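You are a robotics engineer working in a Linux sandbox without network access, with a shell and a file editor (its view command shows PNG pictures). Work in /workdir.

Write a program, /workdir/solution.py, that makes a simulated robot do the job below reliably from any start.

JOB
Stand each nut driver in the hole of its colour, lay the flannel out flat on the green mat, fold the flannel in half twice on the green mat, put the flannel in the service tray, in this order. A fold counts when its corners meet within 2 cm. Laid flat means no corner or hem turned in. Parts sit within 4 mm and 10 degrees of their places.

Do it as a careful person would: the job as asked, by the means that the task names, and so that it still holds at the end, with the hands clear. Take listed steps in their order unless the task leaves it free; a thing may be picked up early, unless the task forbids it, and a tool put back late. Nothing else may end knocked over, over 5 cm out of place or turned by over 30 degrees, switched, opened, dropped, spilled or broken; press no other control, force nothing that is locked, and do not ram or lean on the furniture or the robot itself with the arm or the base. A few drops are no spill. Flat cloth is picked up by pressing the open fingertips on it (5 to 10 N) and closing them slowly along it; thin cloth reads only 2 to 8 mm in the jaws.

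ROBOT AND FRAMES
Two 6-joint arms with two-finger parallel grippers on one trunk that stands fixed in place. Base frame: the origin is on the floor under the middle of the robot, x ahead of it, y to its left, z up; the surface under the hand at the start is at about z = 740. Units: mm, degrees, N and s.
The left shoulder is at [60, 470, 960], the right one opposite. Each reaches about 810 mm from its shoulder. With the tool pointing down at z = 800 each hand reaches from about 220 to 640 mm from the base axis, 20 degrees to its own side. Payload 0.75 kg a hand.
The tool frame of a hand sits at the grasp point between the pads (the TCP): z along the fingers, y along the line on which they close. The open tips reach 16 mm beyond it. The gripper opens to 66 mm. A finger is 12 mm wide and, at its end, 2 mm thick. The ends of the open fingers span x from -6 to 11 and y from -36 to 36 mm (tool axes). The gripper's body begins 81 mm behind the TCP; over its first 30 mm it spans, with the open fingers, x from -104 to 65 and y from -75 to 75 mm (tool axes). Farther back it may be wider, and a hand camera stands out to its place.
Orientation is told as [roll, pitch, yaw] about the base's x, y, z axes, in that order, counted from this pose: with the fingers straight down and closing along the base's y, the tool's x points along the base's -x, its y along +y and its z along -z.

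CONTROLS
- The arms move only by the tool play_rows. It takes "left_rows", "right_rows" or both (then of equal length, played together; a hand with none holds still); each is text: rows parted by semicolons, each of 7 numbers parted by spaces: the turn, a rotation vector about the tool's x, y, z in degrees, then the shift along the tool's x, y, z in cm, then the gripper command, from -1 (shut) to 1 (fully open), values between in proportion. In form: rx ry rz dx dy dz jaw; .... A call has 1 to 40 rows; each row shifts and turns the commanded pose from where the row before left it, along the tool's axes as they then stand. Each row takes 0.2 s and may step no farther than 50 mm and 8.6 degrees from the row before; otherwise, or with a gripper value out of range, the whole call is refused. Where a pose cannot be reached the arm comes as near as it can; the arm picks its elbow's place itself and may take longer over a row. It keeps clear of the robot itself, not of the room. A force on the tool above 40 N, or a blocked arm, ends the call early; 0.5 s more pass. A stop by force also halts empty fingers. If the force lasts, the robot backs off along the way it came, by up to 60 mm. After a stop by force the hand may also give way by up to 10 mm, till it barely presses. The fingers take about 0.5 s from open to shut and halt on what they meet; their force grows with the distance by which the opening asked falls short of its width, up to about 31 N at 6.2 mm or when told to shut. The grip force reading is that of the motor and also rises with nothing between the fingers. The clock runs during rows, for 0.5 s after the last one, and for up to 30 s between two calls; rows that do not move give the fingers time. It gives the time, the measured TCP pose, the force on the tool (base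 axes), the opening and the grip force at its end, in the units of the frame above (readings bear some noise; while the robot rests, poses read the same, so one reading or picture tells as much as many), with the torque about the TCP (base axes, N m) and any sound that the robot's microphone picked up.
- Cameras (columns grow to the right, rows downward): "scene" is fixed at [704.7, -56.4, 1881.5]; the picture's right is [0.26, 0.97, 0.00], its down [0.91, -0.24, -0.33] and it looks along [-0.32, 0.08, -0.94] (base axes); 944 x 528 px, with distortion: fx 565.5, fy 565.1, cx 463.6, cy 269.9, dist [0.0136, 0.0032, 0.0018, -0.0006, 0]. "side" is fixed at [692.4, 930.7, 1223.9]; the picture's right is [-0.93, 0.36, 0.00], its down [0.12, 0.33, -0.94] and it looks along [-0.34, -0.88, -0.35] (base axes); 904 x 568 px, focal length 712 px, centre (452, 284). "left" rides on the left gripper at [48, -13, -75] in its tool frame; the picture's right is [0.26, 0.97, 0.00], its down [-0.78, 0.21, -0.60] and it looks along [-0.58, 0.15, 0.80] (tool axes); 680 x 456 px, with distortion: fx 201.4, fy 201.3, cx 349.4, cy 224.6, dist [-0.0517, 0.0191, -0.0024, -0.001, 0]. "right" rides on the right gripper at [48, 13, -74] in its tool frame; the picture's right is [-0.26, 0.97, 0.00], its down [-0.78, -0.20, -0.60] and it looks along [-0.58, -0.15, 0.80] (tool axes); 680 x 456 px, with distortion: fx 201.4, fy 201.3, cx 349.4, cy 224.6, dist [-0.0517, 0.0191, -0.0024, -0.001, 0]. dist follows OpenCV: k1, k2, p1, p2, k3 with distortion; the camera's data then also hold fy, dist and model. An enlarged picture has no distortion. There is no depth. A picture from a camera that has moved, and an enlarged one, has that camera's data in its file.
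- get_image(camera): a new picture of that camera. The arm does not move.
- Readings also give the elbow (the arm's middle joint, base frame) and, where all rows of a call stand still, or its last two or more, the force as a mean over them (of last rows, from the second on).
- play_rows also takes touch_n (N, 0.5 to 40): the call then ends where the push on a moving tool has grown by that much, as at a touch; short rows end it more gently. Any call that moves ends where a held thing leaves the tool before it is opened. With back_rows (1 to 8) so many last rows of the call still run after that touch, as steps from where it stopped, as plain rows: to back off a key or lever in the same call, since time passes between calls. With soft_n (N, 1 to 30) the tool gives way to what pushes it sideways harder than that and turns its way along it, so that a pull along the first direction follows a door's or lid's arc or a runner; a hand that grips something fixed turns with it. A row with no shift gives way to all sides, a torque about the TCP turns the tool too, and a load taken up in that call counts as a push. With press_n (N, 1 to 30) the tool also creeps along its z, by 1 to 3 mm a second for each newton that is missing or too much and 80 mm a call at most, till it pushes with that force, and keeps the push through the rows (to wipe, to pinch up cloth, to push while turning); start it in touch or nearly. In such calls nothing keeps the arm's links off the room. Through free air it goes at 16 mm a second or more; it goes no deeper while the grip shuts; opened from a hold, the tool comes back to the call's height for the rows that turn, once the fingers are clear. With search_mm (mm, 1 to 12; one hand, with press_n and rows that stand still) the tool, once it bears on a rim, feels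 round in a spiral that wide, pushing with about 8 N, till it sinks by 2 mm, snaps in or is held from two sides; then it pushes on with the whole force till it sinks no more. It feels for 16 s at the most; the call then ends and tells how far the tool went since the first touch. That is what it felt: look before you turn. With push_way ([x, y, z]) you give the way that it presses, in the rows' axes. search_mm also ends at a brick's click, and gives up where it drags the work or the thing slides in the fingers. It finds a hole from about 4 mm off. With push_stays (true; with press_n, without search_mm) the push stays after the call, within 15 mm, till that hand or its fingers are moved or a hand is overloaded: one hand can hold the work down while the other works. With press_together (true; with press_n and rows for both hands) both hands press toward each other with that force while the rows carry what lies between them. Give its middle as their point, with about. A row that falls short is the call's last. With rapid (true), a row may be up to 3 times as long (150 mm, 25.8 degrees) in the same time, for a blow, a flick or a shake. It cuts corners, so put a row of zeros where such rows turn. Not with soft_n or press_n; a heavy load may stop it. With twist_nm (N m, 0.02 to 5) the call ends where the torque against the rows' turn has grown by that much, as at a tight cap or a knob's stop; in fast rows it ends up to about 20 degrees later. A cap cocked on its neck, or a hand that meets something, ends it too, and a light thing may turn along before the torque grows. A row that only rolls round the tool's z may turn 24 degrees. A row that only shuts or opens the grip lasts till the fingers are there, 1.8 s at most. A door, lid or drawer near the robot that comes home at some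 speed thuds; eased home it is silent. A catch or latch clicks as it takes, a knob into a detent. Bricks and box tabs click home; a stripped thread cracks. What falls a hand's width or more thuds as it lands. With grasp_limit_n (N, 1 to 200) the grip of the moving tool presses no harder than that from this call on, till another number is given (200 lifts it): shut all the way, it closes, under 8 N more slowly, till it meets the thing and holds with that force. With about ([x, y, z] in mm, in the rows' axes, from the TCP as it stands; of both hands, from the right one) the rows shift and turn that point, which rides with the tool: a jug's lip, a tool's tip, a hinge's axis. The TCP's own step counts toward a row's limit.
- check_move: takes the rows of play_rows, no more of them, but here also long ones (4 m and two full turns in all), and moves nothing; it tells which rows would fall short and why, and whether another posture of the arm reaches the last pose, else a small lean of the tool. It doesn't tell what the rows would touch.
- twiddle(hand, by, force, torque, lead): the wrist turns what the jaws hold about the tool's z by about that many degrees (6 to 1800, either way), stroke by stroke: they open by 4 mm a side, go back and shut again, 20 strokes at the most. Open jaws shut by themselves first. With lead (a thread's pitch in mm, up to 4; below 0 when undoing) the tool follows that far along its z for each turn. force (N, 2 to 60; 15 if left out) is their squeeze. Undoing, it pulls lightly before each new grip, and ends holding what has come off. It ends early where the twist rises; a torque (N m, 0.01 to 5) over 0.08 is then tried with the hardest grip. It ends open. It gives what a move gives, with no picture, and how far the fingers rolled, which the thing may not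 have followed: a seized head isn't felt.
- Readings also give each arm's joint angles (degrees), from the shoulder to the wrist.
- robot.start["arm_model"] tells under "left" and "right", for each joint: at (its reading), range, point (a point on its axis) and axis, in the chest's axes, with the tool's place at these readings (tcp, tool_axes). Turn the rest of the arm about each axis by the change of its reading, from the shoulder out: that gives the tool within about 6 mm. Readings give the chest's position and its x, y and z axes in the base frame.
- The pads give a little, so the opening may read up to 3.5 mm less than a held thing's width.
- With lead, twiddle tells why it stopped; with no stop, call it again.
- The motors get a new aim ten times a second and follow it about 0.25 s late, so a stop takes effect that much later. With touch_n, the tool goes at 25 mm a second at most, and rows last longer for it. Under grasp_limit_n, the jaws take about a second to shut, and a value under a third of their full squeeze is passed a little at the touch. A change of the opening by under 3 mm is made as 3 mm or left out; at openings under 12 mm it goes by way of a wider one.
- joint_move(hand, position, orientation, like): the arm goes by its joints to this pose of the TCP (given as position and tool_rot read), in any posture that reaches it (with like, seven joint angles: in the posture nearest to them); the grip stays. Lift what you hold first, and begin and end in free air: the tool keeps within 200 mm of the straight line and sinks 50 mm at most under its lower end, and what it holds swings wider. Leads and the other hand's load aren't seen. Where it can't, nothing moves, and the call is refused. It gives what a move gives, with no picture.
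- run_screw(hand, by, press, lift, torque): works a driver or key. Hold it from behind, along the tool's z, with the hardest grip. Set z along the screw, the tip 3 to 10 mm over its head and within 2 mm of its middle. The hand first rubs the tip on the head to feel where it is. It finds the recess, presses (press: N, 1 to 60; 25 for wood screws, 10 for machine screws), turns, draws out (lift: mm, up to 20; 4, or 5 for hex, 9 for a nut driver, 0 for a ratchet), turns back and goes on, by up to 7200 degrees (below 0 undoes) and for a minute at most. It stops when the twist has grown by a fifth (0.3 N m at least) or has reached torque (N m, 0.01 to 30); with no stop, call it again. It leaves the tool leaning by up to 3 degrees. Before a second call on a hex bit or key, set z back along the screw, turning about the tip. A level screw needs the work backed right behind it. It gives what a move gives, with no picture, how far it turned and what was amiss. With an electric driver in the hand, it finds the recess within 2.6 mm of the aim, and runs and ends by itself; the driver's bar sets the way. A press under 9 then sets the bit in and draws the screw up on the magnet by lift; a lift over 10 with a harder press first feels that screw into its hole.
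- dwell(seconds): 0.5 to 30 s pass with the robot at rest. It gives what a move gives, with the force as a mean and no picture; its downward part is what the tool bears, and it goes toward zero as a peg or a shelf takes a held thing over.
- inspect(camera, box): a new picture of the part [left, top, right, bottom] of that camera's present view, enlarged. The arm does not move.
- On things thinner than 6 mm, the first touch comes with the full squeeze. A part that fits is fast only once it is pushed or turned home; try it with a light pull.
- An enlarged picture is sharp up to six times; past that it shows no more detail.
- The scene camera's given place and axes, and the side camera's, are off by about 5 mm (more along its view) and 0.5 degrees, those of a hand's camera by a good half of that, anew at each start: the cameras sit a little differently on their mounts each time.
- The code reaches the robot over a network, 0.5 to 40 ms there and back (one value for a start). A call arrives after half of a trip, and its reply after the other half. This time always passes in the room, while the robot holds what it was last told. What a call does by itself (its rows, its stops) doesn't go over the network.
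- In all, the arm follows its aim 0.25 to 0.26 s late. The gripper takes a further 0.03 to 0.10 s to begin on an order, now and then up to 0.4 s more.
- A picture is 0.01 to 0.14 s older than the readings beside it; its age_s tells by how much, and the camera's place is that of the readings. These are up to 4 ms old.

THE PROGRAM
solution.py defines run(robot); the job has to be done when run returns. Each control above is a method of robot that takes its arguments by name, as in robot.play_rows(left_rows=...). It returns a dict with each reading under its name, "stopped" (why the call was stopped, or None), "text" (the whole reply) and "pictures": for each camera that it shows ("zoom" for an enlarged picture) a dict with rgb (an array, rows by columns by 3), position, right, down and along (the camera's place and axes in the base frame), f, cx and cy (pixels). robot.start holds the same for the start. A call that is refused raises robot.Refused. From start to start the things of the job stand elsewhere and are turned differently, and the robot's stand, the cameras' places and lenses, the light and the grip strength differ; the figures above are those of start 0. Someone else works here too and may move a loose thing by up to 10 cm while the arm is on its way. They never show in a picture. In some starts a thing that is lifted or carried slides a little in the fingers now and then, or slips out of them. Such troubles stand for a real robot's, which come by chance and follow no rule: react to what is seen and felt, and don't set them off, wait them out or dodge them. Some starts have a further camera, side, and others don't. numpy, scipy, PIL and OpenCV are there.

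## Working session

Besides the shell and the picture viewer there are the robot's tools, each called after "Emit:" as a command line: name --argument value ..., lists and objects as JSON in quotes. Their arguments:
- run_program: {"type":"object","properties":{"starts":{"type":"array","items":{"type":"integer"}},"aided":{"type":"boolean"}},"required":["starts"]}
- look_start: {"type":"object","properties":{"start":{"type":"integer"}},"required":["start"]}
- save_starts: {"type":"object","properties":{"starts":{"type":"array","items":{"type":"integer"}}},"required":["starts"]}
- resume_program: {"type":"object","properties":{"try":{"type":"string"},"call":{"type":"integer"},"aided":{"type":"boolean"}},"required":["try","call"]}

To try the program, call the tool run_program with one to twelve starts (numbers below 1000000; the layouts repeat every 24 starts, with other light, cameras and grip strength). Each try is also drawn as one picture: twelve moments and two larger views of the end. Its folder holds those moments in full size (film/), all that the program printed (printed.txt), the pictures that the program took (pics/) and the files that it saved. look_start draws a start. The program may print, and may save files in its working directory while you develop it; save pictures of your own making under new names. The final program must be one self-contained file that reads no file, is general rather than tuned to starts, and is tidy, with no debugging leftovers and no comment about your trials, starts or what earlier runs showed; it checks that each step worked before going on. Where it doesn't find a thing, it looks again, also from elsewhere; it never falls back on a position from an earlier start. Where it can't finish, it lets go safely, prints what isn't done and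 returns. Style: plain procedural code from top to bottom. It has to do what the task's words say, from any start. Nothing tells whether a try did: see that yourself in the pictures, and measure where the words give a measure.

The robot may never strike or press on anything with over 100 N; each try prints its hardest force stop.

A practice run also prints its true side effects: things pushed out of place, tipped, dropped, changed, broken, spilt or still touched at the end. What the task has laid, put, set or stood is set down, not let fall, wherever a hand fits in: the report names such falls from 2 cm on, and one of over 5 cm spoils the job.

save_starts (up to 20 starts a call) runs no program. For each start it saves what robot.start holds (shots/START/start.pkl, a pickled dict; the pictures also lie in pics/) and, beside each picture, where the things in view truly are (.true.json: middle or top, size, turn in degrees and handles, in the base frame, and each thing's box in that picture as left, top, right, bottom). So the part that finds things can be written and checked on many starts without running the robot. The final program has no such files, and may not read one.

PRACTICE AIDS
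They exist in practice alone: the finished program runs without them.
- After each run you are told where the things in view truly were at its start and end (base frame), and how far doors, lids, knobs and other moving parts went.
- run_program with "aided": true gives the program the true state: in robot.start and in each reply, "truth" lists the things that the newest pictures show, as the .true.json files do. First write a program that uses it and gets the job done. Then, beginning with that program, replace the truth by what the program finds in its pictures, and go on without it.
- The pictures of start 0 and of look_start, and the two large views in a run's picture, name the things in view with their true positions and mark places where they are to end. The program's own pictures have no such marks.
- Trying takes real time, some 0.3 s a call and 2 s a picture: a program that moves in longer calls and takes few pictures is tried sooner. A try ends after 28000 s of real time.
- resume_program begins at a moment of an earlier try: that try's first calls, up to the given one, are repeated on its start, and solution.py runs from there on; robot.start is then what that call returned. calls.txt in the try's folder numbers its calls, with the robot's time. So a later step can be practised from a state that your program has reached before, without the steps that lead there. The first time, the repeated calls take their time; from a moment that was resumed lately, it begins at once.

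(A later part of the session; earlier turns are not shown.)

```bash
cd /workdir; cat src/j_cloth_moves.py src/k_spreading.py
```

```text
# ---------------------------------------------------------------- handling the flannel

PINCH_OPENING, SWEEP_OPENING, HANDS_APART = 38.0, 44.0, 235.0


class Mishap(Trouble):
    """The flannel was missed or lost, and has to be looked at afresh."""


def reaching(hand, place, twist, least=0):
    """The posture at a place with the fingers leaning outward no more than is needed, or None."""
    for lean in range(least, 100, 2):
        axes = tool_axes(bearing(hand, place), lean) @ about_z(-twist)
        for q in postures(hand, place, axes, TIP, 1):
            if q[2] > 36 and abs(q[3]) < 90:
                return q
    return None


def reach_at(hand, height):
    """How far from its shoulder a hand can carry the flannel at a height above the mat."""
    for radius in range(min(810, int(700 + height)), 500, -5):
        if reaching(hand, at_height(SHOULDER[hand][:2] + [radius, 0], TABLE_Z + height), 0) is not None:
            break
    return radius - 5.0


def yaw_of(hand):
    """Where the hand would face if its lean away from the shoulder were taken out."""
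    place, axes = aimed_at(hand)
    side = at_height(across(direction(bearing(hand, place))), 0)
    return bearing(hand, place) + np.degrees(np.arctan2(side @ -axes[:, 0], side @ axes[:, 1]))


def holds_cloth(hand):
    return 0.7 < width(hand) < 25


def carry(paths):
    """Follow paths with the flannel. The fingers hardly feel it, so only the next look tells whether it was lost."""
    for _ in range(4):
        stopped = follow(paths)
        if not stopped or all(np.abs(path[-1] - S.reading[hand]).max() < 4 for hand, path in paths.items()):
            return
        if "left the tool" not in stopped:
            break
        done = np.argmin(sum(length(np.array(path) - S.reading[hand]) for hand, path in paths.items()))
        paths = {hand: path[done + 1:] or path[-1:] for hand, path in paths.items()}
        for hand in paths:
            anchor(hand)
    raise Mishap(stopped)


def glide(stations, yaws=None, step=26.0):
    """Carry the flannel through stations, each with a place for every hand, leaning as the reach needs."""
    routes = {hand: np.array([aimed_at(hand)[0]] + [station[hand] for station in stations]) for hand in stations[0]}
    run = np.r_[0, np.cumsum(np.max([length(np.diff(places, axis=0)) for places in routes.values()], 0) + 1e-6)]
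    first = {hand: yaw_of(hand) for hand in routes}
    spin = {hand: wrap(yaws[hand] - first[hand]) if yaws else 0.0 for hand in routes}
    count = int(max(run[-1] / step, *(abs(angle) / 7 for angle in spin.values()))) + 1
    paths = {}
    for hand, places in routes.items():
        q, paths[hand] = S.goal[hand], []
        for share in np.arange(1, count + 1) / count:
            place = np.array([np.interp(share * run[-1], run, places[:, i]) for i in range(3)])
            twist = np.clip(first[hand] + share * spin[hand] - bearing(hand, place), -150, 150)
            ideal, axes = reaching(hand, place, twist), tool_pose(hand, q)[1]
            turn = np.zeros(3) if ideal is None else turn_of(axes.T @ tool_pose(hand, ideal)[1])
            q = solve_near(hand, place, axes @ turned(turn * min(1.0, 14.0 / (length(turn) + 1e-9))), q)
            paths[hand].append(q)
    carry(paths)


def above_mat(place, height):
    return at_height(place, TABLE_Z + height)


def abreast(left, span, height, way=None):
    """A station with the left hand over a place and the right hand a span from it, by default along the mat."""
    way = S.mat[2] - 90 if way is None else way
    return {"left": above_mat(left, height), "right": above_mat(left[:2] + span * direction(way), height)}


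def span_of(where=now_at):
    return length(where("left")[0] - where("right")[0])


def hang_up(left, height, yaws):
    """Raise the flannel that both hands hold, till it hangs between them along the mat."""
    start, gap = aimed_at("left")[0], aimed_at("right")[0] - aimed_at("left")[0]
    span, way = max(length(gap) - 20, HANDS_APART), heading(gap)
    glide([abreast(start[:2] + share ** 2 * (left - start[:2]), span, 60 + np.sqrt(share) * (height - 60),
                   way + share * wrap(S.mat[2] - 90 - way)) for share in (0.1, 0.3, 0.5, 0.75, 1)], yaws)


def stretch():
    """Part the hands till the flannel holds them back; returns the span at which it is just straight."""
    left = aimed_at("left")[0]
    slack = np.clip(span_of(aimed_at) - span_of(), -4, 4)
    while span_of(aimed_at) - span_of() < slack + 8:
        if span_of() > LONG_SIDE + 45:
            raise Mishap("the flannel does not hang between the hands")
        glide([abreast(left, span_of(aimed_at) + 13, left[2] - TABLE_Z)])
    log("SPAN", span_of()); snap()  # DEV
    return span_of()


def tipped(axes, toward, angle):
    """These axes, turned so that the fingertips point more toward a heading."""
    return turned(angle * at_height(direction(toward - 90), 0)) @ axes


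def low_pose(hand, spots, yaw, toward=0.0, tilt=0.0, ground=TABLE_Z, least=0):
    """The least lean with which the fingertips can touch the ground at these spots, or None."""
    outward = 1 if abs(wrap(yaw - bearing(hand, spots[0]))) <= 90 else -1
    for lean in range(least, 50, 4):
        axes = tipped(tool_axes(yaw, outward * lean), toward, tilt)
        options = [[q for q in postures(hand, at_height(spot, ground - 6), axes, TIP, 1)
                    if q[2] > 34 and abs(q[3]) < 100 and headroom(hand, q, ground=TABLE_Z - 20) > 0] for spot in spots]
        if all(options):
            return SimpleNamespace(hand=hand, spot=spots[0], yaw=yaw, lean=lean, axes=axes, posture=options[0][0])
    return None


def facing(hand, place, line_heading):
    """Of the two ways along a line, the one that leads away from the shoulder."""
    return bearing(hand, place) + wrap(line_heading - bearing(hand, place), 180)


def plan_pinch(hand, cloth, target, shun=()):
    """Where and how both fingers can press on the cloth nearest to a target; None if out of reach."""
    grid = target + np.stack(np.mgrid[-60:61:2, -60:61:2], -1).reshape(-1, 2)
    grid = grid[within(S.mat, (-MAT_HALF, MAT_HALF), grid, -3)]
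    feet = np.array([[x, y] for x in (-5, 5) for y in (-PINCH_OPENING / 2 - 1.5, PINCH_OPENING / 2 + 1.5)])
    plans = []
    for turn in np.arange(-90, 90, 7.5) if len(grid) else []:
        yaw = bearing(hand, target) + turn
        cramped = value_at(cloth, cloth.depth, grid[:, None] + from_frame(np.array([0, 0, yaw]), feet)).min(1) < 4
        plan = not cramped.all() and low_pose(hand, [grid[np.argmin(length(grid - target) + 1000 * cramped)]], yaw)
        if plan and arms_apart(hand, plan.posture) > 38:
            plan.cost = length(plan.spot - target) + 0.25 * plan.lean + 0.04 * abs(turn)
            plan.cost += sum(max(0.0, 20 - 0.5 * abs(wrap(yaw - failed, 180))) for failed in shun)
            plans.append(plan)
    return min(plans, key=lambda plan: plan.cost, default=None)


def plan_sweep(hand, edge, inward, yaw=None, least=0, tilt=5.0, opening=SWEEP_OPENING):
    """How one finger, on the mat before an edge, can sweep all layers up against the other; None if out of reach."""
    spots = [edge + inset * direction(inward) for inset in (opening / 2 - 6, opening - 6)]
    plan = low_pose(hand, spots, facing(hand, edge, inward + 90) if yaw is None else yaw, inward, tilt, least=least)
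    if plan:
        plan.inward, plan.opening = inward, opening
    return plan


def hover(plans, cloth, opening, top):
    """Bring the open fingers over their spots; returns whether the flannel still lies as it was seen."""
    for plan in plans:
        travel(plan.hand, line(plan.hand, plan.posture, above_mat(plan.spot, top + 20))[-1], opening, TABLE_Z + top + 80)
    settle([plan.hand for plan in plans], 2.0)
    return lies_as_before(cloth)


def close_on_cloth(plans, paths, opening):
    """Shut the fingers while they press on the mat and follow their paths, and lift them a little."""
    count = len(next(iter(paths.values())))
    follow({hand: [S.goal[hand]] * 3 + path + path[-1:] * 3 for hand, path in paths.items()},
           opening * np.r_[1, 1, np.linspace(1, 0, count + 1), 0, 0, 0],
           press_n=7.0, push_way=list(unit(sum(plan.axes.T @ -UP for plan in plans))))
    log("GRIP", [(plan.hand, int(plan.yaw), plan.lean, plan.spot, now_at(plan.hand)[0], width(plan.hand)) for plan in plans])  # DEV
    draw_off({hand: 25 * UP for hand in paths}, 8)
    for hand in paths:
        anchor(hand)
    log("HELD", "sweep" if hasattr(plans[0], "inward") else "pinch", [width(hand) for hand in paths])  # DEV


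def pinch(plan, cloth, top):
    """Pinch up a ridge of the top layer; returns whether that worked."""
    if not hover([plan], cloth, PINCH_OPENING, top):
        return False
    move(plan.hand, above_mat(plan.spot, 2), plan.axes, step=7)
    close_on_cloth([plan], {plan.hand: [S.goal[plan.hand]] * 5}, PINCH_OPENING)
    return holds_cloth(plan.hand)


def sweep(plans, cloth):
    """Take an edge, with all its layers, between the fingers; returns whether it lay where it was seen."""
    opening, paths = plans[0].opening, {}
    if not hover(plans, cloth, opening, 20.0):
        return False
    follow({plan.hand: line(plan.hand, S.goal[plan.hand], above_mat(plan.spot, 4), count=6) for plan in plans})
    for plan in plans:
        q, paths[plan.hand] = S.goal[plan.hand], []
        for share in np.linspace(0.1, 1, 10):
            place = above_mat(plan.spot + share * opening / 2 * direction(plan.inward), 4)
            q = solve_near(plan.hand, place, tipped(plan.axes, plan.inward, 6.0 * share ** 1.5), q)
            paths[plan.hand].append(q)
    close_on_cloth(plans, paths, opening)
    return True


def draw_off(shifts, step):
    follow({hand: line(hand, S.goal[hand], aimed_at(hand)[0] + shift, step=step) for hand, shift in shifts.items()})


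def slide(cloth, spots, shift, turn=0.0):
    """Press both fingertips on the flannel at the first spot in reach, slide it along the mat, and then turn it."""
    spots = np.array(spots)[value_at(cloth, cloth.depth, spots) > 42]
    plans = (low_pose(hand, [spot, spot + shift], bearing(hand, spot + shift) - turn / 2) for spot in spots for hand in HANDS[::-1])
    plan = next(filter(None, plans), None)
    log("slide", shift, turn, plan and (plan.hand, plan.spot, plan.lean))  # DEV
    if plan and hover([plan], cloth, FULLY_OPEN, 25.0):
        hand, end = plan.hand, above_mat(plan.spot + shift + 6 * unit(shift), 4)
        move(hand, above_mat(plan.spot, 4), step=7)
        path = [S.goal[hand]] * 3 + line(hand, S.goal[hand], end, step=8)
        for angle in np.linspace(0, turn, int(abs(turn) / 6) + 1)[1:]:
            path.append(solve_near(hand, end, about_z(angle) @ plan.axes, path[-1]))
        follow({hand: path}, press_n=3.0, push_way=list(plan.axes.T @ -UP))
        draw_off({hand: 60 * UP}, 12)


def let_go(hands):
    """Open the fingers where they are and draw them up out of the cloth."""
    set_opening(hands, 30.0)
    draw_off({hand: 60 * UP for hand in hands}, 15)


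def lead_edge(ends, way, height, tilt, least=0, hands=HANDS):
    """Lead a held edge to these places, the hands tipped forward along a heading as far as their reach allows."""
    poses = {}
    for hand, end in zip(hands, ends):
        yaw = yaw_of(hand) + wrap(way + 90 - yaw_of(hand), 180)
        options = (low_pose(hand, [end[:2]], yaw, way + 180, less, TABLE_Z + height + 2, least) for less in range(tilt, -41, -5))
        pose = next(filter(None, options), None)
        poses[hand] = (above_mat(end, height), pose.axes if pose else None)
        log("lead edge", hand, end, height, pose and pose.lean, pose and pose.axes[:, 2] * 10)  # DEV
    count = max(len(line(hand, S.goal[hand], *poses[hand], step=14)) for hand in hands)
    carry({hand: line(hand, S.goal[hand], *poses[hand], count=count) for hand in hands})


def leave_edge(hands=HANDS):
    """Open the fingers while they rise, so that the edge springs flat."""
    follow({hand: line(hand, S.goal[hand], aimed_at(hand)[0] + 12 * UP, count=5) for hand in hands}, [12, 24, 40, 56, 64])
    draw_off({hand: 30 * UP for hand in hands}, 12)


def put_down():
    """After a mishap, lower whatever may still hang in the fingers on to the mat and let it go."""
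    hands = [hand for hand in HANDS if S.opening[hand] == 0]
    spots = from_frame(S.mat, np.linspace([-40, 0], [-150, 190], 20))
    for _ in range(2):
        try:
            for hand in hands:
                anchor(hand)
            if hands and max(aimed_at(hand)[0][2] for hand in hands) > TABLE_Z + 70:
                spot = spots[np.argmax(distance_from(hands[0], spots) < 730)]
                if len(hands) == 2:
                    spot = from_frame(S.mat, np.maximum(to_frame(S.mat, spot), [-200, HANDS_APART / 2]))
                stations = (abreast(spot, HANDS_APART * (len(hands) - 1), height) for height in (300, 60))
                glide([{hand: station[hand] for hand in hands} for station in stations])
            break
        except Mishap:
            continue
    let_go(hands or HANDS)


# ---------------------------------------------------------------- spreading the flannel
# Hung from a corner, the flannel has a stretch of its far hem level, next to the far end of a long edge.
# Stretched between these two, it hangs flat, with the other long edge free.

HANGING_Z = 1390.0
HANG = SHORT_SIDE - 24  # from the fingertips down to the free edge, held by a long edge
FLAP = 24.0  # how far a held edge lies beyond the fingertips when it is put down


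def take_corner(cloth):
    """With the right hand, pinch the flannel where it looks most like a true corner."""
    failed = []
    for _ in range(5):
        plans = []
        for corner in cloth.corners + [SimpleNamespace(place=cloth.middle, likeness=-0.5)]:
            plan = plan_pinch("right", cloth, corner.place, failed)
            if plan:
                plans.append((corner.likeness + length(corner.place - cloth.middle) / 800 - plan.cost / 100, plan))
        if not plans:
            break
        log("take worth %.2f cost %.0f" % (max(w for w, _ in plans), max(plans, key=lambda rated: rated[0])[1].cost))  # DEV
        plan = max(plans, key=lambda rated: rated[0])[1]
        if pinch(plan, cloth, 75.0 if cloth.share < 0.35 else 35.0):
            return
        let_go(["right"])
        cloth, failed = look_at_cloth(), failed + [plan.yaw]
    raise Mishap("the right hand could not pinch the flannel")


def hanging_spot():
    """A spot well inside the mat over which both hands can work."""
    local = np.stack(np.mgrid[-110:1:10, -110:201:10], -1).reshape(-1, 2)
    spots = from_frame(S.mat, local)
    return spots[np.argmin(distance_from("right", spots) + 3 * (distance_from("left", spots) - 720).clip(0)
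                           + 2 * (330 - spots[:, 0]).clip(0) + (local - [-20, 0]) ** 2 @ [0.01, 0.004])]


def pointing(hand, place, lean, twist):
    """The posture at a place with the fingers leaning away from the shoulder, or None."""
    options = postures(hand, place, tool_axes(bearing(hand, place), lean) @ about_z(-twist), TIP, 1)
    return next((q for q in options if abs(q[3]) < 90 and q[2] > 28), None)


def roll_to(hand, angle):
    """Turn the wrist's last joint, and let the flannel come to rest."""
    q = np.r_[S.goal[hand][:5], angle]
    carry({hand: list(np.linspace(S.goal[hand], q, int(abs(angle - S.goal[hand][5]) / 8) + 2)) + [q] * 4})


def sight_hem(stands, steepest):
    """Look from both stands of the left hand for the best spot on a level hem; None unless it is seen twice."""
    top, cameras, found = now_at("right")[0], [take_picture("left")], None
    facing = bearing("left", top)
    for _ in range(4):
        stands.reverse()
        follow({"left": line("left", S.goal["left"], *tool_pose("left", stands[0], TIP), step=20) + [stands[0]]})
        cameras.append(take_picture("left"))
        spots = [spot for spot in hem_spots(sorted(cameras[-2:], key=lambda camera: camera["position"][2]), top, facing)
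                 if spot.slope < steepest and abs(spot.slant) < 35 and spot.contrast > 0.4 and 285 < spot.depth < 395]
        before, found = found, min(spots, key=lambda spot: spot.depth + spot.slope + 0.2 * abs(spot.slant), default=None)
        if found is None:
            return None
        log("hem", found.place, "depth %.0f slope %.0f slant %.0f contrast %.1f" % (found.depth, found.slope, found.slant, found.contrast))  # DEV
        if before and min(length(spot.place - before.place) for spot in spots) < 5:
            return found
    return None


def grip_hem(spot):
    """From below, get the left hand's fingers round a hanging hem and shut them; returns whether they hold it."""
    forward = at_height(direction(bearing("left", spot.place)), 0)
    options = (pointing("left", spot.place + 8 * (forward + UP), lean, 90) for lean in range(135, 109, -5))
    q = next((q for q in options if q is not None), None)
    if q is None:
        return False
    place, axes = tool_pose("left", q, TIP)
    before = line("left", q, place - 65 * axes[:, 2])[-1]
    follow({"left": swing("left", S.goal["left"], before)}, 44.0)
    settle(["left"], 2.0)
    move("left", place, axes, step=14)
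    set_opening(["left"], 0.0, 3)
    move("left", place - 45 * forward, step=14)
    log("HELD hem", holds_cloth("left"), width("left"), "lean %.0f" % np.degrees(np.arccos(-axes[2, 2]))); snap(); take_picture("left")  # DEV
    return holds_cloth("left")


def catch_hem():
    """Hang the flannel from the right hand and turn it till the left hand can take its level hem."""
    spot = hanging_spot()
    top, facing = at_height(spot, HANGING_Z), bearing("left", spot)
    roll = 160.0 * np.sign(S.goal["right"][5])
    glide([{"right": above_mat(aimed_at("right")[0], 200)}, {"right": top}], {"right": bearing("right", spot) - 0.9 * roll})
    stands = [pointing("left", at_height(spot - 200 * direction(facing), HANGING_Z - depth), 97, 0) for depth in (400, 350)]
    travel("left", stands[0], FULLY_OPEN, 930)
    settle(["left"], 4.0)
    for turn, share in enumerate(np.r_[1:-1.1:-0.25, -0.6:1.1:0.4]):
        roll_to("right", share * roll)
        hem = sight_hem(stands, 12 if turn < 9 else 22)
        if hem and grip_hem(hem):
            return True
        if hem:
            move("left", aimed_at("left")[0] - at_height(50 * direction(facing), 30), opening=FULLY_OPEN)
            follow({"left": swing("left", S.goal["left"], stands[0])})
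    snap()  # DEV
    return False


def trail_out():
    """Draw the flannel that hangs from the right hand along the mat, so that its lowest corner lies bare."""
    park(["left"], mat_corners(10))
    start, end = from_frame(S.mat, [[-20, 130], [-40, -170]])
    start = end + unit(start - end) * min(300, 300 - (distance_from("right", start) - 640))
    glide([{"right": above_mat(start, 500)}, {"right": above_mat(0.8 * start + 0.2 * end, 420)}, {"right": above_mat(end, 130)}])
    let_go(["right"])


def farthest_left(height, side):
    """How far along the mat the left hand can carry the flannel at a height."""
    xs = np.arange(-200.0, 241.0, 4.0)
    reached = distance_from("left", from_frame(S.mat, np.c_[xs, np.full(len(xs), side)])) < reach_at("left", height)
    return xs[reached].max(initial=xs[0])


def home_corner():
    """Where on the mat the flannel's near left corner is to lie: the nearer the left shoulder, the farther the mat is."""
    far = distance_from("left", S.mat)
    return np.array([max(np.interp(far, [700, 860], [-168, -186]), 250 - S.mat[0]), np.interp(far, [720, 860], [196, 222])])


def lay_away(span, side, height=HANG + 14):
    """Lay the flannel that hangs roughly by a long edge down away from the robot, so that its free edge lies nearest."""
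    start = max(230 - S.mat[0], -205)
    while farthest_left(110, side) < start + 225:
        side += 5
    run = min(290.0, farthest_left(110, side) - start)
    station = lambda x, height: abreast(from_frame(S.mat, [start + x, side]), span, height)
    glide([station(10, height + 40), station(0, height)])
    set_opening(HANDS, 0.0, 4)
    glide([station(200, height - 100)], step=36)
    glide([station(run, 110)], step=18)
    let_go(HANDS)


def open_up(cloth):
    """Get a long edge of the flannel to lie on the near side of the mat."""
    take_corner(cloth)
    if not catch_hem():
        return trail_out()
    end = abreast(from_frame(S.mat, [-100, home_corner()[1] - 35]), 290, 390)
    halfway = {hand: (aimed_at(hand)[0] + end[hand]) / 2 for hand in HANDS}
    halfway["right"] += 60 * unit(halfway["right"] - halfway["left"])
    glide([halfway, end])
    span = stretch() - 6
    lay_away(span, home_corner()[1] - 18 + min(span - 382, 0), HANG - 11)


def plan_hem_grip(hand, grip):
    plans = (plan_sweep(hand, grip.place, grip.inward, tilt=tilt) for tilt in (5.0, 1.0))
    return to_frame(S.mat, grip.place)[0] > 9 - MAT_HALF[0] and next(filter(None, plans), None)


def take_near_side(cloth):
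    """Slide the ends of the near side to where the hands can take them, and take them; returns the grips and their plans."""
    for _ in range(5):
        grips = near_grips(cloth)
        if not grips:
            break
        plans = [plan_hem_grip(hand, grips[hand]) for hand in HANDS]
        if all(plans) and sweep(plans, cloth):
            return grips, plans
        if not all(plans):
            hand = HANDS[bool(plans[0])]
            place = to_frame(S.mat, grips[hand].place)
            goal = [max(280 - S.mat[0], -175), home_corner()[1] - grips[hand].beyond if hand == "left" else place[1]]
            inward = unit(cloth.middle - grips[hand].place)
            slide(cloth, grips[hand].place + np.arange(40, 200, 5)[:, None] * inward, from_frame(S.mat, goal) - grips[hand].place)
        cloth = look_at_cloth()
    raise Mishap("the near side of the flannel is out of reach")


def lift_edge(cloth):
    """Take the near side by its ends and stretch it in the air along the mat; returns the span, and where the left hand is."""
    grips, plans = take_near_side(cloth)
    side = home_corner()[1] - grips["left"].beyond
    hang_up(from_frame(S.mat, [-90, side]), HANG + 50, {plan.hand: S.mat[2] + plan.yaw - plan.inward for plan in plans})
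    return stretch(), side


def fling(reach):
    """Rock the hanging flannel, and lower it just as its free edge swings this far out."""
    ahead = at_height(direction(S.mat[2]), 0)
    course = [-share * reach * ahead - drop * UP for share, drop in FLING]
    carry({hand: [line(hand, S.goal[hand], aimed_at(hand)[0] + shift)[-1] for shift in course] for hand in HANDS})


FLING = ((0, 0), (0, 0), (0, 0), (0.25, 0), (0.5, 0), (0.25, 0), (0, 0), (0, 30), (0.05, 70))


def lay_out(span, side):
    """Lay the flannel that hangs by a long edge flat toward the robot. Where the left arm is too short, it is swung out."""
    near = home_corner()[0] + FLAP
    station = lambda x, height: abreast(from_frame(S.mat, [x, side]), span, height)
    wanted = near + HANG + 25
    far = min(wanted, farthest_left(HANG + 10, side))
    glide([station(far, HANG + 30)])
    if wanted - far > 45:
        fling(wanted - far)
    else:
        glide([station(far - 5, HANG + 12), station(far - 45, HANG - 20)], step=18)
    snap()  # DEV
    glide([station(near + 55, 58)], step=18)
    snap()  # DEV
    lead_edge(station(near, 0).values(), S.mat[2] + 180, 12, 20)
    leave_edge()


def spread_flannel():
    """Get the flannel flat on the mat, a long edge toward the robot; returns how it lies."""
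    layings = []
    for _ in range(30):
        cloth = look_at_cloth()
        save_state("round%d" % S.count)  # DEV
        if lies_flat(cloth):
            return cloth
        if S.last["t"] > getattr(S, "limit", 1e9): break  # DEV
        try:
            grips = near_grips(cloth)
            log("GRIPS", [(g.place, int(g.inward), int(g.beyond)) for g in grips.values()], grips and side_is_straight(cloth, grips))  # DEV
            if len(layings) < 6 and grips and side_is_straight(cloth, grips):
                # A hem that is turned under comes out only when it hangs free, so the edges take turns.
                whole = length(grips["left"].place - grips["right"].place) > LONG_SIDE - 55
                layings.append(lay_out if whole and layings[-1:] != [lay_out] else lay_away)
                log("DO", layings[-1].__name__)  # DEV
                layings[-1](*lift_edge(cloth))
            else:
                layings = []
                log("DO open_up")  # DEV
                open_up(cloth)
        except Mishap as mishap:
            log("MISHAP", mishap)  # DEV
            put_down()
    raise Trouble("the flannel could not be laid flat")
```

```bash
cd /workdir; cat src/h_cloth_sight.py src/i_hanging_sight.py src/l_folding.py src/m_stowing.py
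```

```text
# ---------------------------------------------------------------- seeing the flannel

LONG_SIDE, SHORT_SIDE, HEM, CLOTH_CELL = 392.0, 335.0, 17.0, 1.5


def cloth_in(camera, centre, half, z):
    """The flannel in a top view: its mask, its outline and where its red stripes are, or None."""
    view, places, valid = top_view(camera, centre, half, z, CLOTH_CELL)
    warmth = (view[..., 0] - view[..., 2]) / (view.sum(-1) + 20)
    on_mat = within(S.mat, (-MAT_HALF, MAT_HALF), places, -4)
    in_tray = within(S.tray, TRAY_OUTSIDE, places, 12)
    yellow = (view[..., 1] - view[..., 2]) / (view.sum(-1) + 20)
    sure = valid & (warmth > 0.18) & (yellow > 0.15)
    if sure.sum() < 500:
        return None
    usual, usual_yellow = np.median(warmth[sure]), np.median(yellow[sure])
    stripes = (warmth > 0.9 * usual) & (tint(view)[..., 0] > np.median(tint(view)[sure, 0]) + 0.28)
    mask = np.where(on_mat, warmth > 0.45 * usual, (yellow > 0.68 * usual_yellow) & (warmth > 0.7 * usual)
                    | stripes & ~in_tray) & valid
    mask = cv2.morphologyEx(mask.astype(np.uint8), cv2.MORPH_OPEN, np.ones((3, 3), np.uint8))
    mask = cv2.morphologyEx(mask, cv2.MORPH_CLOSE, cv2.getStructuringElement(cv2.MORPH_ELLIPSE, (7, 7)))
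    contour = max(cv2.findContours(mask, cv2.RETR_EXTERNAL, cv2.CHAIN_APPROX_NONE)[0], key=cv2.contourArea, default=None)
    if contour is None or cv2.contourArea(contour) * CLOTH_CELL ** 2 < 6000:
        return None
    mask = cv2.drawContours(np.zeros_like(mask), [contour], 0, 1, -1)
    outline = ndimage.gaussian_filter1d(places[contour[:, 0, 1], contour[:, 0, 0]], 1.0, 0, mode="wrap")
    ground = (mask == 0) & ((view[..., 1] > 1.12 * view[..., 0]) | (warmth > 0.06) & ~on_mat)
    cloth = SimpleNamespace(view=view, ground=ground, centre=centre, origin=places[0, 0], mask=mask.astype(np.float32), outline=evenly(outline, 2.0),
                            depth=cv2.distanceTransform(mask, cv2.DIST_L2, 5) * CLOTH_CELL - CLOTH_CELL / 2,
                            stripes=(stripes & (mask > 0)).astype(np.float32),
                            share=mask.sum() * CLOTH_CELL ** 2 / (LONG_SIDE * SHORT_SIDE), middle=places[mask > 0].mean(0))
    cloth.corners = sharp_corners(cloth)
    return cloth


def value_at(cloth, layer, places):
    places = np.asarray(places, float)
    cells = ((places[..., :2] - cloth.origin) / CLOTH_CELL)[..., ::-1]
    return sample(layer, cells.reshape(-1, 1, 2)).reshape(places.shape[:-1])


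def evenly(outline, step):
    """A closed outline with its points evenly spaced, going anticlockwise."""
    closed = np.vstack([outline, outline[:1]])
    if np.sum(closed[:-1, 0] * closed[1:, 1] - closed[1:, 0] * closed[:-1, 1]) < 0:
        closed = closed[::-1]
    run = np.r_[0, np.cumsum(length(np.diff(closed, axis=0)))]
    return np.stack([np.interp(np.arange(0, run[-1], step), run, closed[:, i]) for i in (0, 1)], -1)


def sharp_corners(cloth):
    """The points of the outline that jut out, each matched with the looks of a true corner."""
    outline = cloth.outline
    ahead, behind = (unit(np.roll(outline, shift, 0) - outline) for shift in (-12, 12))
    angles = np.degrees(np.arctan2(ahead[:, 0] * behind[:, 1] - ahead[:, 1] * behind[:, 0], np.sum(ahead * behind, 1))) % 360
    peaks = np.flatnonzero((angles == ndimage.minimum_filter1d(angles, 17, mode="wrap")) & (angles < 145))
    return [match_corner(cloth, outline[i], heading(ahead[i]) + angles[i] / 2, angles[i]) for i in peaks]


def match_corner(cloth, place, inward, angle):
    """Fit two square edges, with a stripe beside the short one; `long` is the long one's heading."""
    steps = np.arange(4.0, 35.0, 5.0)
    row = lambda offset: np.stack([np.full(len(steps), offset), steps], -1)
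    inside, outside = (np.vstack([row(offset), row(offset)[:, ::-1]]) for offset in (3.0, -3.0))
    places = place + np.stack(np.mgrid[-6:7:1.5, -6:7:1.5], -1).reshape(-1, 1, 2)
    best = SimpleNamespace(place=place, inward=inward, angle=angle, long=inward, likeness=0.0)
    for turn in np.arange(-20, 21, 4):
        for side in (-1, 1):
            axes = np.array([direction(inward + turn + 45 * side), direction(inward + turn - 45 * side)])
            seen = lambda layer, points: value_at(cloth, layer, places + points @ axes).mean(1)
            stripe = np.max([seen(cloth.stripes, row(offset)) for offset in HEM + np.array([-3, 0, 3])], 0)
            likeness = (seen(cloth.mask, inside) * (1 - seen(cloth.mask, outside))) ** 2 * (0.3 + 0.7 * stripe)
            if likeness.max() > max(best.likeness, 0.2):
                fitted = places[likeness > likeness.max() - 0.02, 0].mean(0)
                best = SimpleNamespace(place=fitted, inward=inward + turn, angle=angle, long=inward + turn + 45 * side,
                                       likeness=likeness.max())
    return best


def near_grips(cloth):
    """For each hand, the outermost spot where the side that faces the robot runs straight across the stripes."""
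    slopes = np.gradient(ndimage.gaussian_filter(cloth.stripes, 1.5))
    along = S.mat[2] - 90 + wrap(np.angle(np.sum((slopes[0] + 1j * slopes[1]) ** 2), True) / 2 - S.mat[2] + 90, 180)
    chords = np.roll(cloth.outline, -7, 0) - cloth.outline
    before, after = np.roll(unit(chords), 7, 0), unit(chords)
    local = to_frame(np.array([0, 0, along]), cloth.outline)
    allowed = np.full(len(local), 24.0)
    for corner in cloth.corners:
        if corner.likeness > 0.6 and abs(wrap(corner.long - along, 180)) < 40:
            allowed[length(cloth.outline - corner.place) < 24] = 42.0
    straight = np.minimum(before @ direction(along), after @ direction(along)) > np.cos(np.radians(allowed))
    if abs(wrap(along - S.mat[2] + 90)) > 40 or straight.sum() < 80:
        return {}
    spots = np.flatnonzero(straight & (np.abs(local[:, 1] - np.median(local[straight, 1])) < 20 + allowed))
    grips = {}
    for hand, sign in zip(HANDS, (-1, 1)):
        i = spots[np.argmax(sign * local[spots, 0])]
        inner = cloth.outline[(i - 18 * sign) % len(local)]
        beyond = np.max(sign * (local[local[:, 1] < local[i, 1] + 70, 0] - local[i, 0]))
        grips[hand] = SimpleNamespace(place=cloth.outline[i], index=i, beyond=beyond,
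                                      inward=wrap(heading(sign * (cloth.outline[i] - inner)) + 90))
    return grips


def side_is_straight(cloth, grips):
    """Whether the flannel lies broad, and its outline runs fairly straight from one grip to the other."""
    left, right = grips["left"], grips["right"]
    arc = np.roll(cloth.outline, -left.index, 0)[:(right.index - left.index) % len(cloth.outline) + 1]
    chord = right.place - left.place
    return cloth.share > 0.42 and length(chord) > 255 and np.abs((arc - left.place) @ across(unit(chord))).max() < 28


def sides_of(corners):
    return length(np.roll(corners, -1, 0) - corners)


def outermost(cloth, way):
    """The corner of the outline that lies farthest along a heading."""
    place = cloth.outline[np.argmax(cloth.outline @ direction(way))]
    seen = min(cloth.corners, key=lambda corner: length(corner.place - place), default=None)
    return seen.place if seen and seen.likeness > 0.6 and length(seen.place - place) < 6 else place


def four_corners(cloth):
    """The corners of an oblong outline, anticlockwise from the one nearest the mat's near left."""
    sides = np.roll(cloth.outline, -10, 0) - cloth.outline
    turn = np.angle(np.sum(np.exp(4j * (np.arctan2(sides[:, 1], sides[:, 0]) - np.radians(S.mat[2])))), True) / 4
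    return np.array([outermost(cloth, S.mat[2] + turn + way) for way in (135, 225, 315, 45)])


def lies_flat(cloth):
    """Whether the flannel lies on the mat with a long edge toward the robot, and no corner or hem turned in."""
    corners = four_corners(cloth)
    lack = np.tile([LONG_SIDE, SHORT_SIDE], 2) - sides_of(corners)
    dent = max(cv2.pointPolygonTest(corners.astype(np.float32), tuple(point), True) for point in cloth.outline)
    likeness = [max((each.likeness for each in cloth.corners if length(each.place - corner) < 6), default=0) for corner in corners]
    log("flat?", lack, "dent %.1f" % dent, np.array(likeness) * 10, "share %.3f" % cloth.share, "off %.0f" % (np.abs(to_frame(S.mat, corners)) - MAT_HALF).max())  # DEV
    return min(likeness) > 0.55 and lack.max() < 20 and dent < 16 and cloth.share > 0.98 and \
        within(S.mat, (-MAT_HALF, MAT_HALF), corners, 8).all()


def cloth_on_table(middle=None):
    """The flannel as seen from above, in a field round the mat or round another middle."""
    middle = S.mat[:2] if middle is None else middle
    return cloth_in(take_close_up("scene", mat_corners(90) + at_height(middle - S.mat[:2], 0)), middle, MAT_HALF + 130, TABLE_Z + 3)


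def look_at_cloth(hands=HANDS, middle=None):
    """Move these hands out of the way and look at the flannel from above."""
    park(hands, mat_corners(10) if middle is None else np.vstack([mat_corners(10), tray_corners()]))
    cloth = cloth_on_table(middle)
    describe(cloth)  # DEV
    if cloth is None:
        raise Trouble("the flannel is not to be seen")
    return cloth


def lies_as_before(cloth):
    """Whether no part of the flannel has come on to ground that was bare."""
    now = cloth_on_table(cloth.centre)
    bare = ndimage.binary_erosion(cloth.ground, iterations=5)
    if now is not None and np.sum(now.mask[bare]) * CLOTH_CELL ** 2 >= 900: log("MOVED", np.sum(now.mask[bare]) * CLOTH_CELL ** 2)  # DEV
    return now is not None and np.sum(now.mask[bare]) * CLOTH_CELL ** 2 < 900




# ---------------------------------------------------------------- seeing the hanging flannel

def upright_view(camera, top, facing):
    """The picture laid on an upright plane under a place: colours and places, indexed by depth and width."""
    depths, widths = np.arange(210.0, 470.0), np.arange(-130.0, 130.0)
    places = top - depths[:, None, None] * UP + widths[:, None] * at_height(direction(facing - 90), 0)
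    return cv2.GaussianBlur(sample(camera["rgb"].astype(np.float32), project(camera, places)), (0, 0), 1.5, sigmaY=0.8), places


def level_stripes(view):
    """Each red stripe that runs across a view between yellow cloth, as its row in every column or nan."""
    red, green, blue = np.moveaxis(view, -1, 0)
    hue = (green - blue) / np.maximum(red - blue, 0.3 * red + 3)
    beside = np.minimum(np.roll(hue, 9, 0), np.roll(hue, -9, 0))
    ridge = (beside - hue) * (beside > 0.5) * (red > blue + 8)
    labels, count = ndimage.label(ridge > 0.16)
    stripes = []
    for label in range(1, count + 1):
        weights = (ridge - 0.15) * (labels == label)
        thickness = (weights > 0).sum(0)
        rows = np.arange(len(view)) @ weights / (weights.sum(0) + 1e-9)
        rows[(thickness < 3) | (thickness > 14)] = np.nan
        if np.isfinite(rows).sum() >= 22:
            stripes.append(rows)
    return stripes


def hem_contrast(view, rows):
    """How sharply the picture changes a hem's width below a stripe, in each column."""
    below = np.nan_to_num(rows)[:, None] + np.arange(8, 42)
    levels = np.log(sample(view, np.stack([np.broadcast_to(np.arange(len(rows))[:, None], below.shape), below], -1)) + 8)
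    return np.abs(levels[:, 5:] - levels[:, :-5]).max((1, 2))


def crossing(origins, rays):
    """The points nearest to pairs of sight lines."""
    gap, cosine = origins[1] - origins[0], np.sum(rays[0] * rays[1], -1)
    return origins[0] + rays[0] * ((rays[0] @ gap - cosine * (rays[1] @ gap)) / (1 - cosine ** 2))[:, None]


def hem_spots(cameras, top, facing):
    """Spots on the stripe of a hem that hangs level before two cameras, one above the other."""
    views, places = zip(*(upright_view(camera, top, facing) for camera in cameras))
    eyes, others, spots = [camera["position"] for camera in cameras], level_stripes(views[1]), []
    for rows in level_stripes(views[0]):
        curves = []
        for other in others:
            shared = np.flatnonzero(np.isfinite(rows + other))
            overlap = len(shared) / np.sum(np.isfinite(rows) | np.isfinite(other))
            if len(shared) >= 22 and overlap > 0.4:
                rays = [unit(places[0][0, shared] - found[shared, None] * UP - eye) for found, eye in zip((rows, other), eyes)]
                curve = ndimage.gaussian_filter1d(crossing(eyes, rays), 2.0, 0, mode="nearest")
                if np.median(length((curve - top)[:, :2])) < 125:
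                    curves.append((overlap, shared, curve))
        if curves:
            _, shared, curve = max(curves, key=lambda match: match[0])
            contrast = hem_contrast(views[0], rows)[shared]
            for i in range(10, len(curve) - 10, 3):
                around = slice(max(0, i - 16), i + 17)
                way = unit(curve[around][-3:].mean(0) - curve[around][:3].mean(0))
                spots.append(SimpleNamespace(place=curve[i], depth=length(curve[i] - top), contrast=np.median(contrast[around]),
                                             slope=abs(np.degrees(np.arcsin(way @ unit(curve[i] - top)))),
                                             slant=wrap(heading(way) - facing + 90), margin=min(i, len(curve) - i)))
    return spots
# ---------------------------------------------------------------- folding the flannel
# Each fold: the length of the edge that is carried over, the depth of the result, how far from the
# corners the hands take hold, how far they lean apart, and how far the edge springs beyond the fingertips.

FIRST_FOLD = SimpleNamespace(size=LONG_SIDE, depth=161.0, insets=np.array([[24.0], [-24.0]]), lean=0, flap=28.0, grip=0.0)
SECOND_FOLD = SimpleNamespace(size=163.0, depth=188.0, insets=np.array([[28.0], [-18.0]]), lean=32, flap=22.0, grip=2.7)


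def far_edge(way, size):
    """The left and the right corner of the edge that lies farthest along a heading."""
    cloth = cloth_on_table()
    describe(cloth)  # DEV
    corners = cloth and np.array([outermost(cloth, way + side) for side in (45, -45)])
    if cloth is None or abs(length(corners[1] - corners[0]) - size) > 22:
        raise Mishap("the far edge of the flannel is not to be seen")
    return corners


def draw_near(fold):
    """Raise the held edge over the near side of the mat till the far edge is in reach; returns that edge's corners."""
    held, wanted = np.array([aimed_at(hand)[0][:2] for hand in HANDS]), fold.depth - 192
    side = min(to_frame(S.mat, held[0])[1], 185.0)
    reached = lambda x, tilt: low_pose("left", [from_frame(S.mat, [x - fold.flap, side])], S.mat[2] - 90,
                                       S.mat[2] + 180, tilt, TABLE_Z + 20, fold.lean)
    while side < 196 and not reached(wanted, 5):
        side += 4
    while wanted > fold.depth - 235 and not reached(wanted, -10):
        wanted -= 4
    ends = from_frame(S.mat, [max(-205, 205 - S.mat[0]), side] - np.array([[0, 0], [0, length(held[1] - held[0])]]))
    height = fold.depth - 22
    lead_edge((held + ends) / 2, S.mat[2], 0.6 * height, 0, fold.lean)
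    for _ in range(4):
        lead_edge(ends, S.mat[2], height, 0, fold.lean)
        corners = far_edge(S.mat[2], fold.size)
        beyond = to_frame(S.mat, corners)[:, 0].min() - wanted
        log("beyond", beyond, height)  # DEV
        if beyond < 10:
            break
        height += beyond
    return corners


def depths_between(ends, way):
    """Beside each hand, how far it is from the fold to the far edge."""
    cloth, span = cloth_on_table(), length(ends[1] - ends[0])
    describe(cloth)  # DEV
    if cloth is None:
        raise Mishap("the flannel is not to be seen")
    along, aside = to_frame(np.r_[ends[0], way], cloth.outline).T
    lanes = [np.abs(aside - lane) < 8 for lane in (-min(span / 2, 110), min(span / 2, 110) - span)]
    return np.array([[np.ptp(along[lane]) if lane.any() else 0.0] for lane in lanes])


def pat_down(corners, way, least):
    """Pat the flannel with both hands, step by step out to two corners, so that the creases of the grips lie flat."""
    ahead = direction(way)
    set_opening(HANDS, 0.0, 1)
    lead_edge(corners - 30 * ahead + [[9], [-9]] * direction(way - 90), way, 28, 0, least)
    settle(HANDS, 2.0)
    paths = {hand: [S.goal[hand]] for hand in HANDS}
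    for hand, path in paths.items():
        start = aimed_at(hand)[0][:2]
        for forward in (0, 12, 23):
            for height in (16, 16, 8, 0, -4, -4, -4, 8, 16):
                path += line(hand, path[-1], above_mat(start + forward * ahead, height), count=1)
        path += line(hand, path[-1], above_mat(start + 23 * ahead, 70), count=4)
    follow(paths)


def take_near_edge(cloth, fold):
    """Take the edge that faces the robot by both its ends, the hands facing each other."""
    for _ in range(3):
        near_left, near_right, far_right, far_left = four_corners(cloth)
        way = heading(far_left + far_right - near_left - near_right)
        edges = [near_left, near_right] + fold.insets * unit(near_right - near_left)
        plans = [plan_sweep(hand, edge, way, way + turn, fold.lean) for hand, edge, turn in zip(HANDS, edges, (-90, 90))]
        if not all(plans):
            break
        if sweep(plans, cloth):
            tipsnap(half=60)  # DEV
            return
        cloth = look_at_cloth()
    raise Mishap("the near edge could not be taken")


def fold_over(cloth, fold):
    """Carry the near edge over to the far one; returns how the flannel then lies."""
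    take_near_edge(cloth, fold)
    corners = draw_near(fold)
    for short, height, tilt in ((fold.depth - 22, fold.depth - 32, 0), (90, 95, 0), (42, 52, 10), (10, 22, 20)):
        way = heading(corners[1] - corners[0]) + 90
        ends = corners + fold.insets * direction(way - 90) - fold.flap * direction(way)
        lead_edge(ends - short * direction(way), way, height, tilt, fold.lean)
        if short > 50:
            corners = far_edge(way, fold.size)
    S.end = ends, way, corners; save_state("above%d" % fold.depth); topsnap(corners.mean(0) - [90, 0], fold.size / 2 + 35)  # DEV
    more = 2 * (depths_between(ends, way) - fold.depth) - 10
    log("MORE", more.ravel(), "ends", ends.ravel(), "corners", corners.ravel())  # DEV
    lead_edge(ends + np.clip(more, -10, 10) * direction(way), way, 18, 20, fold.lean)
    tell("lowered")  # DEV
    leave_edge()
    tell("released")  # DEV
    pat_down(corners, way, fold.lean)
    cloth = look_at_cloth()
    log("FOLDED", sides_of(four_corners(cloth))); topsnap(cloth.middle, fold.size / 2 + 35); tell("fold%d" % fold.depth); save_state("fold%d" % (1 + (fold is SECOND_FOLD)))  # DEV
    return cloth


def turn_strip(strip, pivot=75.0, lever=215.0):
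    """Press on the once folded flannel with both hands, and swing its right end away from the robot."""
    near_left, near_right, far_right, far_left = four_corners(strip)
    way = heading(near_right + far_right - near_left - far_left)
    first = (near_left + far_left) / 2 + pivot * direction(way)
    last = from_frame(S.mat, [max(-183, 235 - S.mat[0]) + pivot, min(125, -40 - S.mat[1])])
    turn = wrap(S.mat[2] - way)
    while distance_from("right", last + lever * direction(way + turn)) > 700:
        turn -= 3
    log("turn", first, last, way, turn)  # DEV
    paths = {hand: [] for hand in HANDS}
    for share in np.linspace(0, 1, 28):
        spot = first + share * (last - first) + np.sin(np.pi * share) * 25 * direction(S.mat[2] - 35)
        places = spot, spot + (lever + 8 * min(1, 8 * share)) * direction(way + share * turn)
        for hand, place in zip(HANDS, places):
            paths[hand].append(reaching(hand, above_mat(place, 2), 70 * (share - 0.5), 24))
    if any(q is None for path in paths.values() for q in path):
        raise Trouble("the strip is out of reach")
    for hand in HANDS:
        travel(hand, line(hand, paths[hand][0], tool_pose(hand, paths[hand][0], TIP)[0] + 30 * UP)[-1], 0.0, TABLE_Z + 100)
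    settle(HANDS, 2.5)
    follow({hand: line(hand, S.goal[hand], *tool_pose(hand, paths[hand][0], TIP), count=4) for hand in HANDS})
    follow({hand: paths[hand][:1] * 3 + paths[hand] for hand in HANDS}, press_n=3.0)
    snap()  # DEV
    draw_off({hand: 60 * UP for hand in HANDS}, 12)
    strip = look_at_cloth()
    log("TURNED", to_frame(S.mat, four_corners(strip)).astype(int).tolist()); save_state("turned")  # DEV
    return strip


# ---------------------------------------------------------------- putting the flannel in the tray
# Drawn along by its last fold, the flannel has no loose corner in front that could catch.

def last_fold(packet):
    """The middle of the side that lies opposite the striped hems, and the heading from those hems to it."""
    corners = four_corners(packet)
    middles = (corners + np.roll(corners, -1, 0)) / 2
    striped = []
    for side, middle in enumerate(middles):
        inward = unit(middles[side - 2] - middle)
        band = middle + np.arange(-60, 61, 4)[:, None, None] * across(inward) + np.arange(12, 45, 2)[:, None] * inward
        striped.append(value_at(packet, packet.stripes, band).max(1).mean())
    side = np.argmax(striped)
    log("striped", np.array(striped) * 10)  # DEV
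    return middles[side - 2], heading(middles[side - 2] - middles[side])


def turn_round(packet, turn):
    """Slide the folded flannel to a spot near the tray and turn it there under the right hand's fingertips."""
    spots = from_frame(S.mat, [[-66, y] for y in range(105, -100, -5)])
    shift = spots[np.argmax(distance_from("right", spots) < 570)] - packet.middle
    slide(packet, [packet.middle], shift, turn if distance_from("right", packet.middle) < 580 else 0.0)


def draw_into_tray(packet, fold, way):
    """Take the flannel by its fold, and draw it low over the tray's wall on to the floor."""
    lane = np.mean(TRAY_INSIDE, 0)[0] - 4
    plan = plan_sweep("left", fold, way + 180, tilt=9.0, opening=52.0)
    if not plan:
        raise Trouble("the folded flannel is out of reach")
    if not sweep([plan], packet):
        return
    if not holds_cloth("left"):
        return let_go(["left"])
    way, first = S.tray[2] + 90, to_frame(S.tray, fold)[1]
    lead_edge([fold + 10 * direction(way)], way, 50, 20, hands=["left"])
    for y, height in ((min(first + 90, 20), 54), (30, 54), (60, 34)):
        lead_edge([from_frame(S.tray, [lane, y])], way, height, 20, hands=["left"])
        snap()  # DEV
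    leave_edge(["left"])


def stow_flannel():
    for _ in range(8):
        packet = look_at_cloth(middle=from_frame(S.mat, [0, 200]))
        log("PACKET", sides_of(four_corners(packet))); save_state("packet%d" % S.count); snap()  # DEV
        if within(S.tray, TRAY_INSIDE, packet.outline, 3).all():
            return
        fold, way = last_fold(packet)
        turn = wrap(S.tray[2] + 90 - way)
        if abs(turn) > 25:
            turn_round(packet, 1.03 * turn)
        else:
            draw_into_tray(packet, fold, way)
    raise Trouble("the folded flannel could not be brought into the tray")
```

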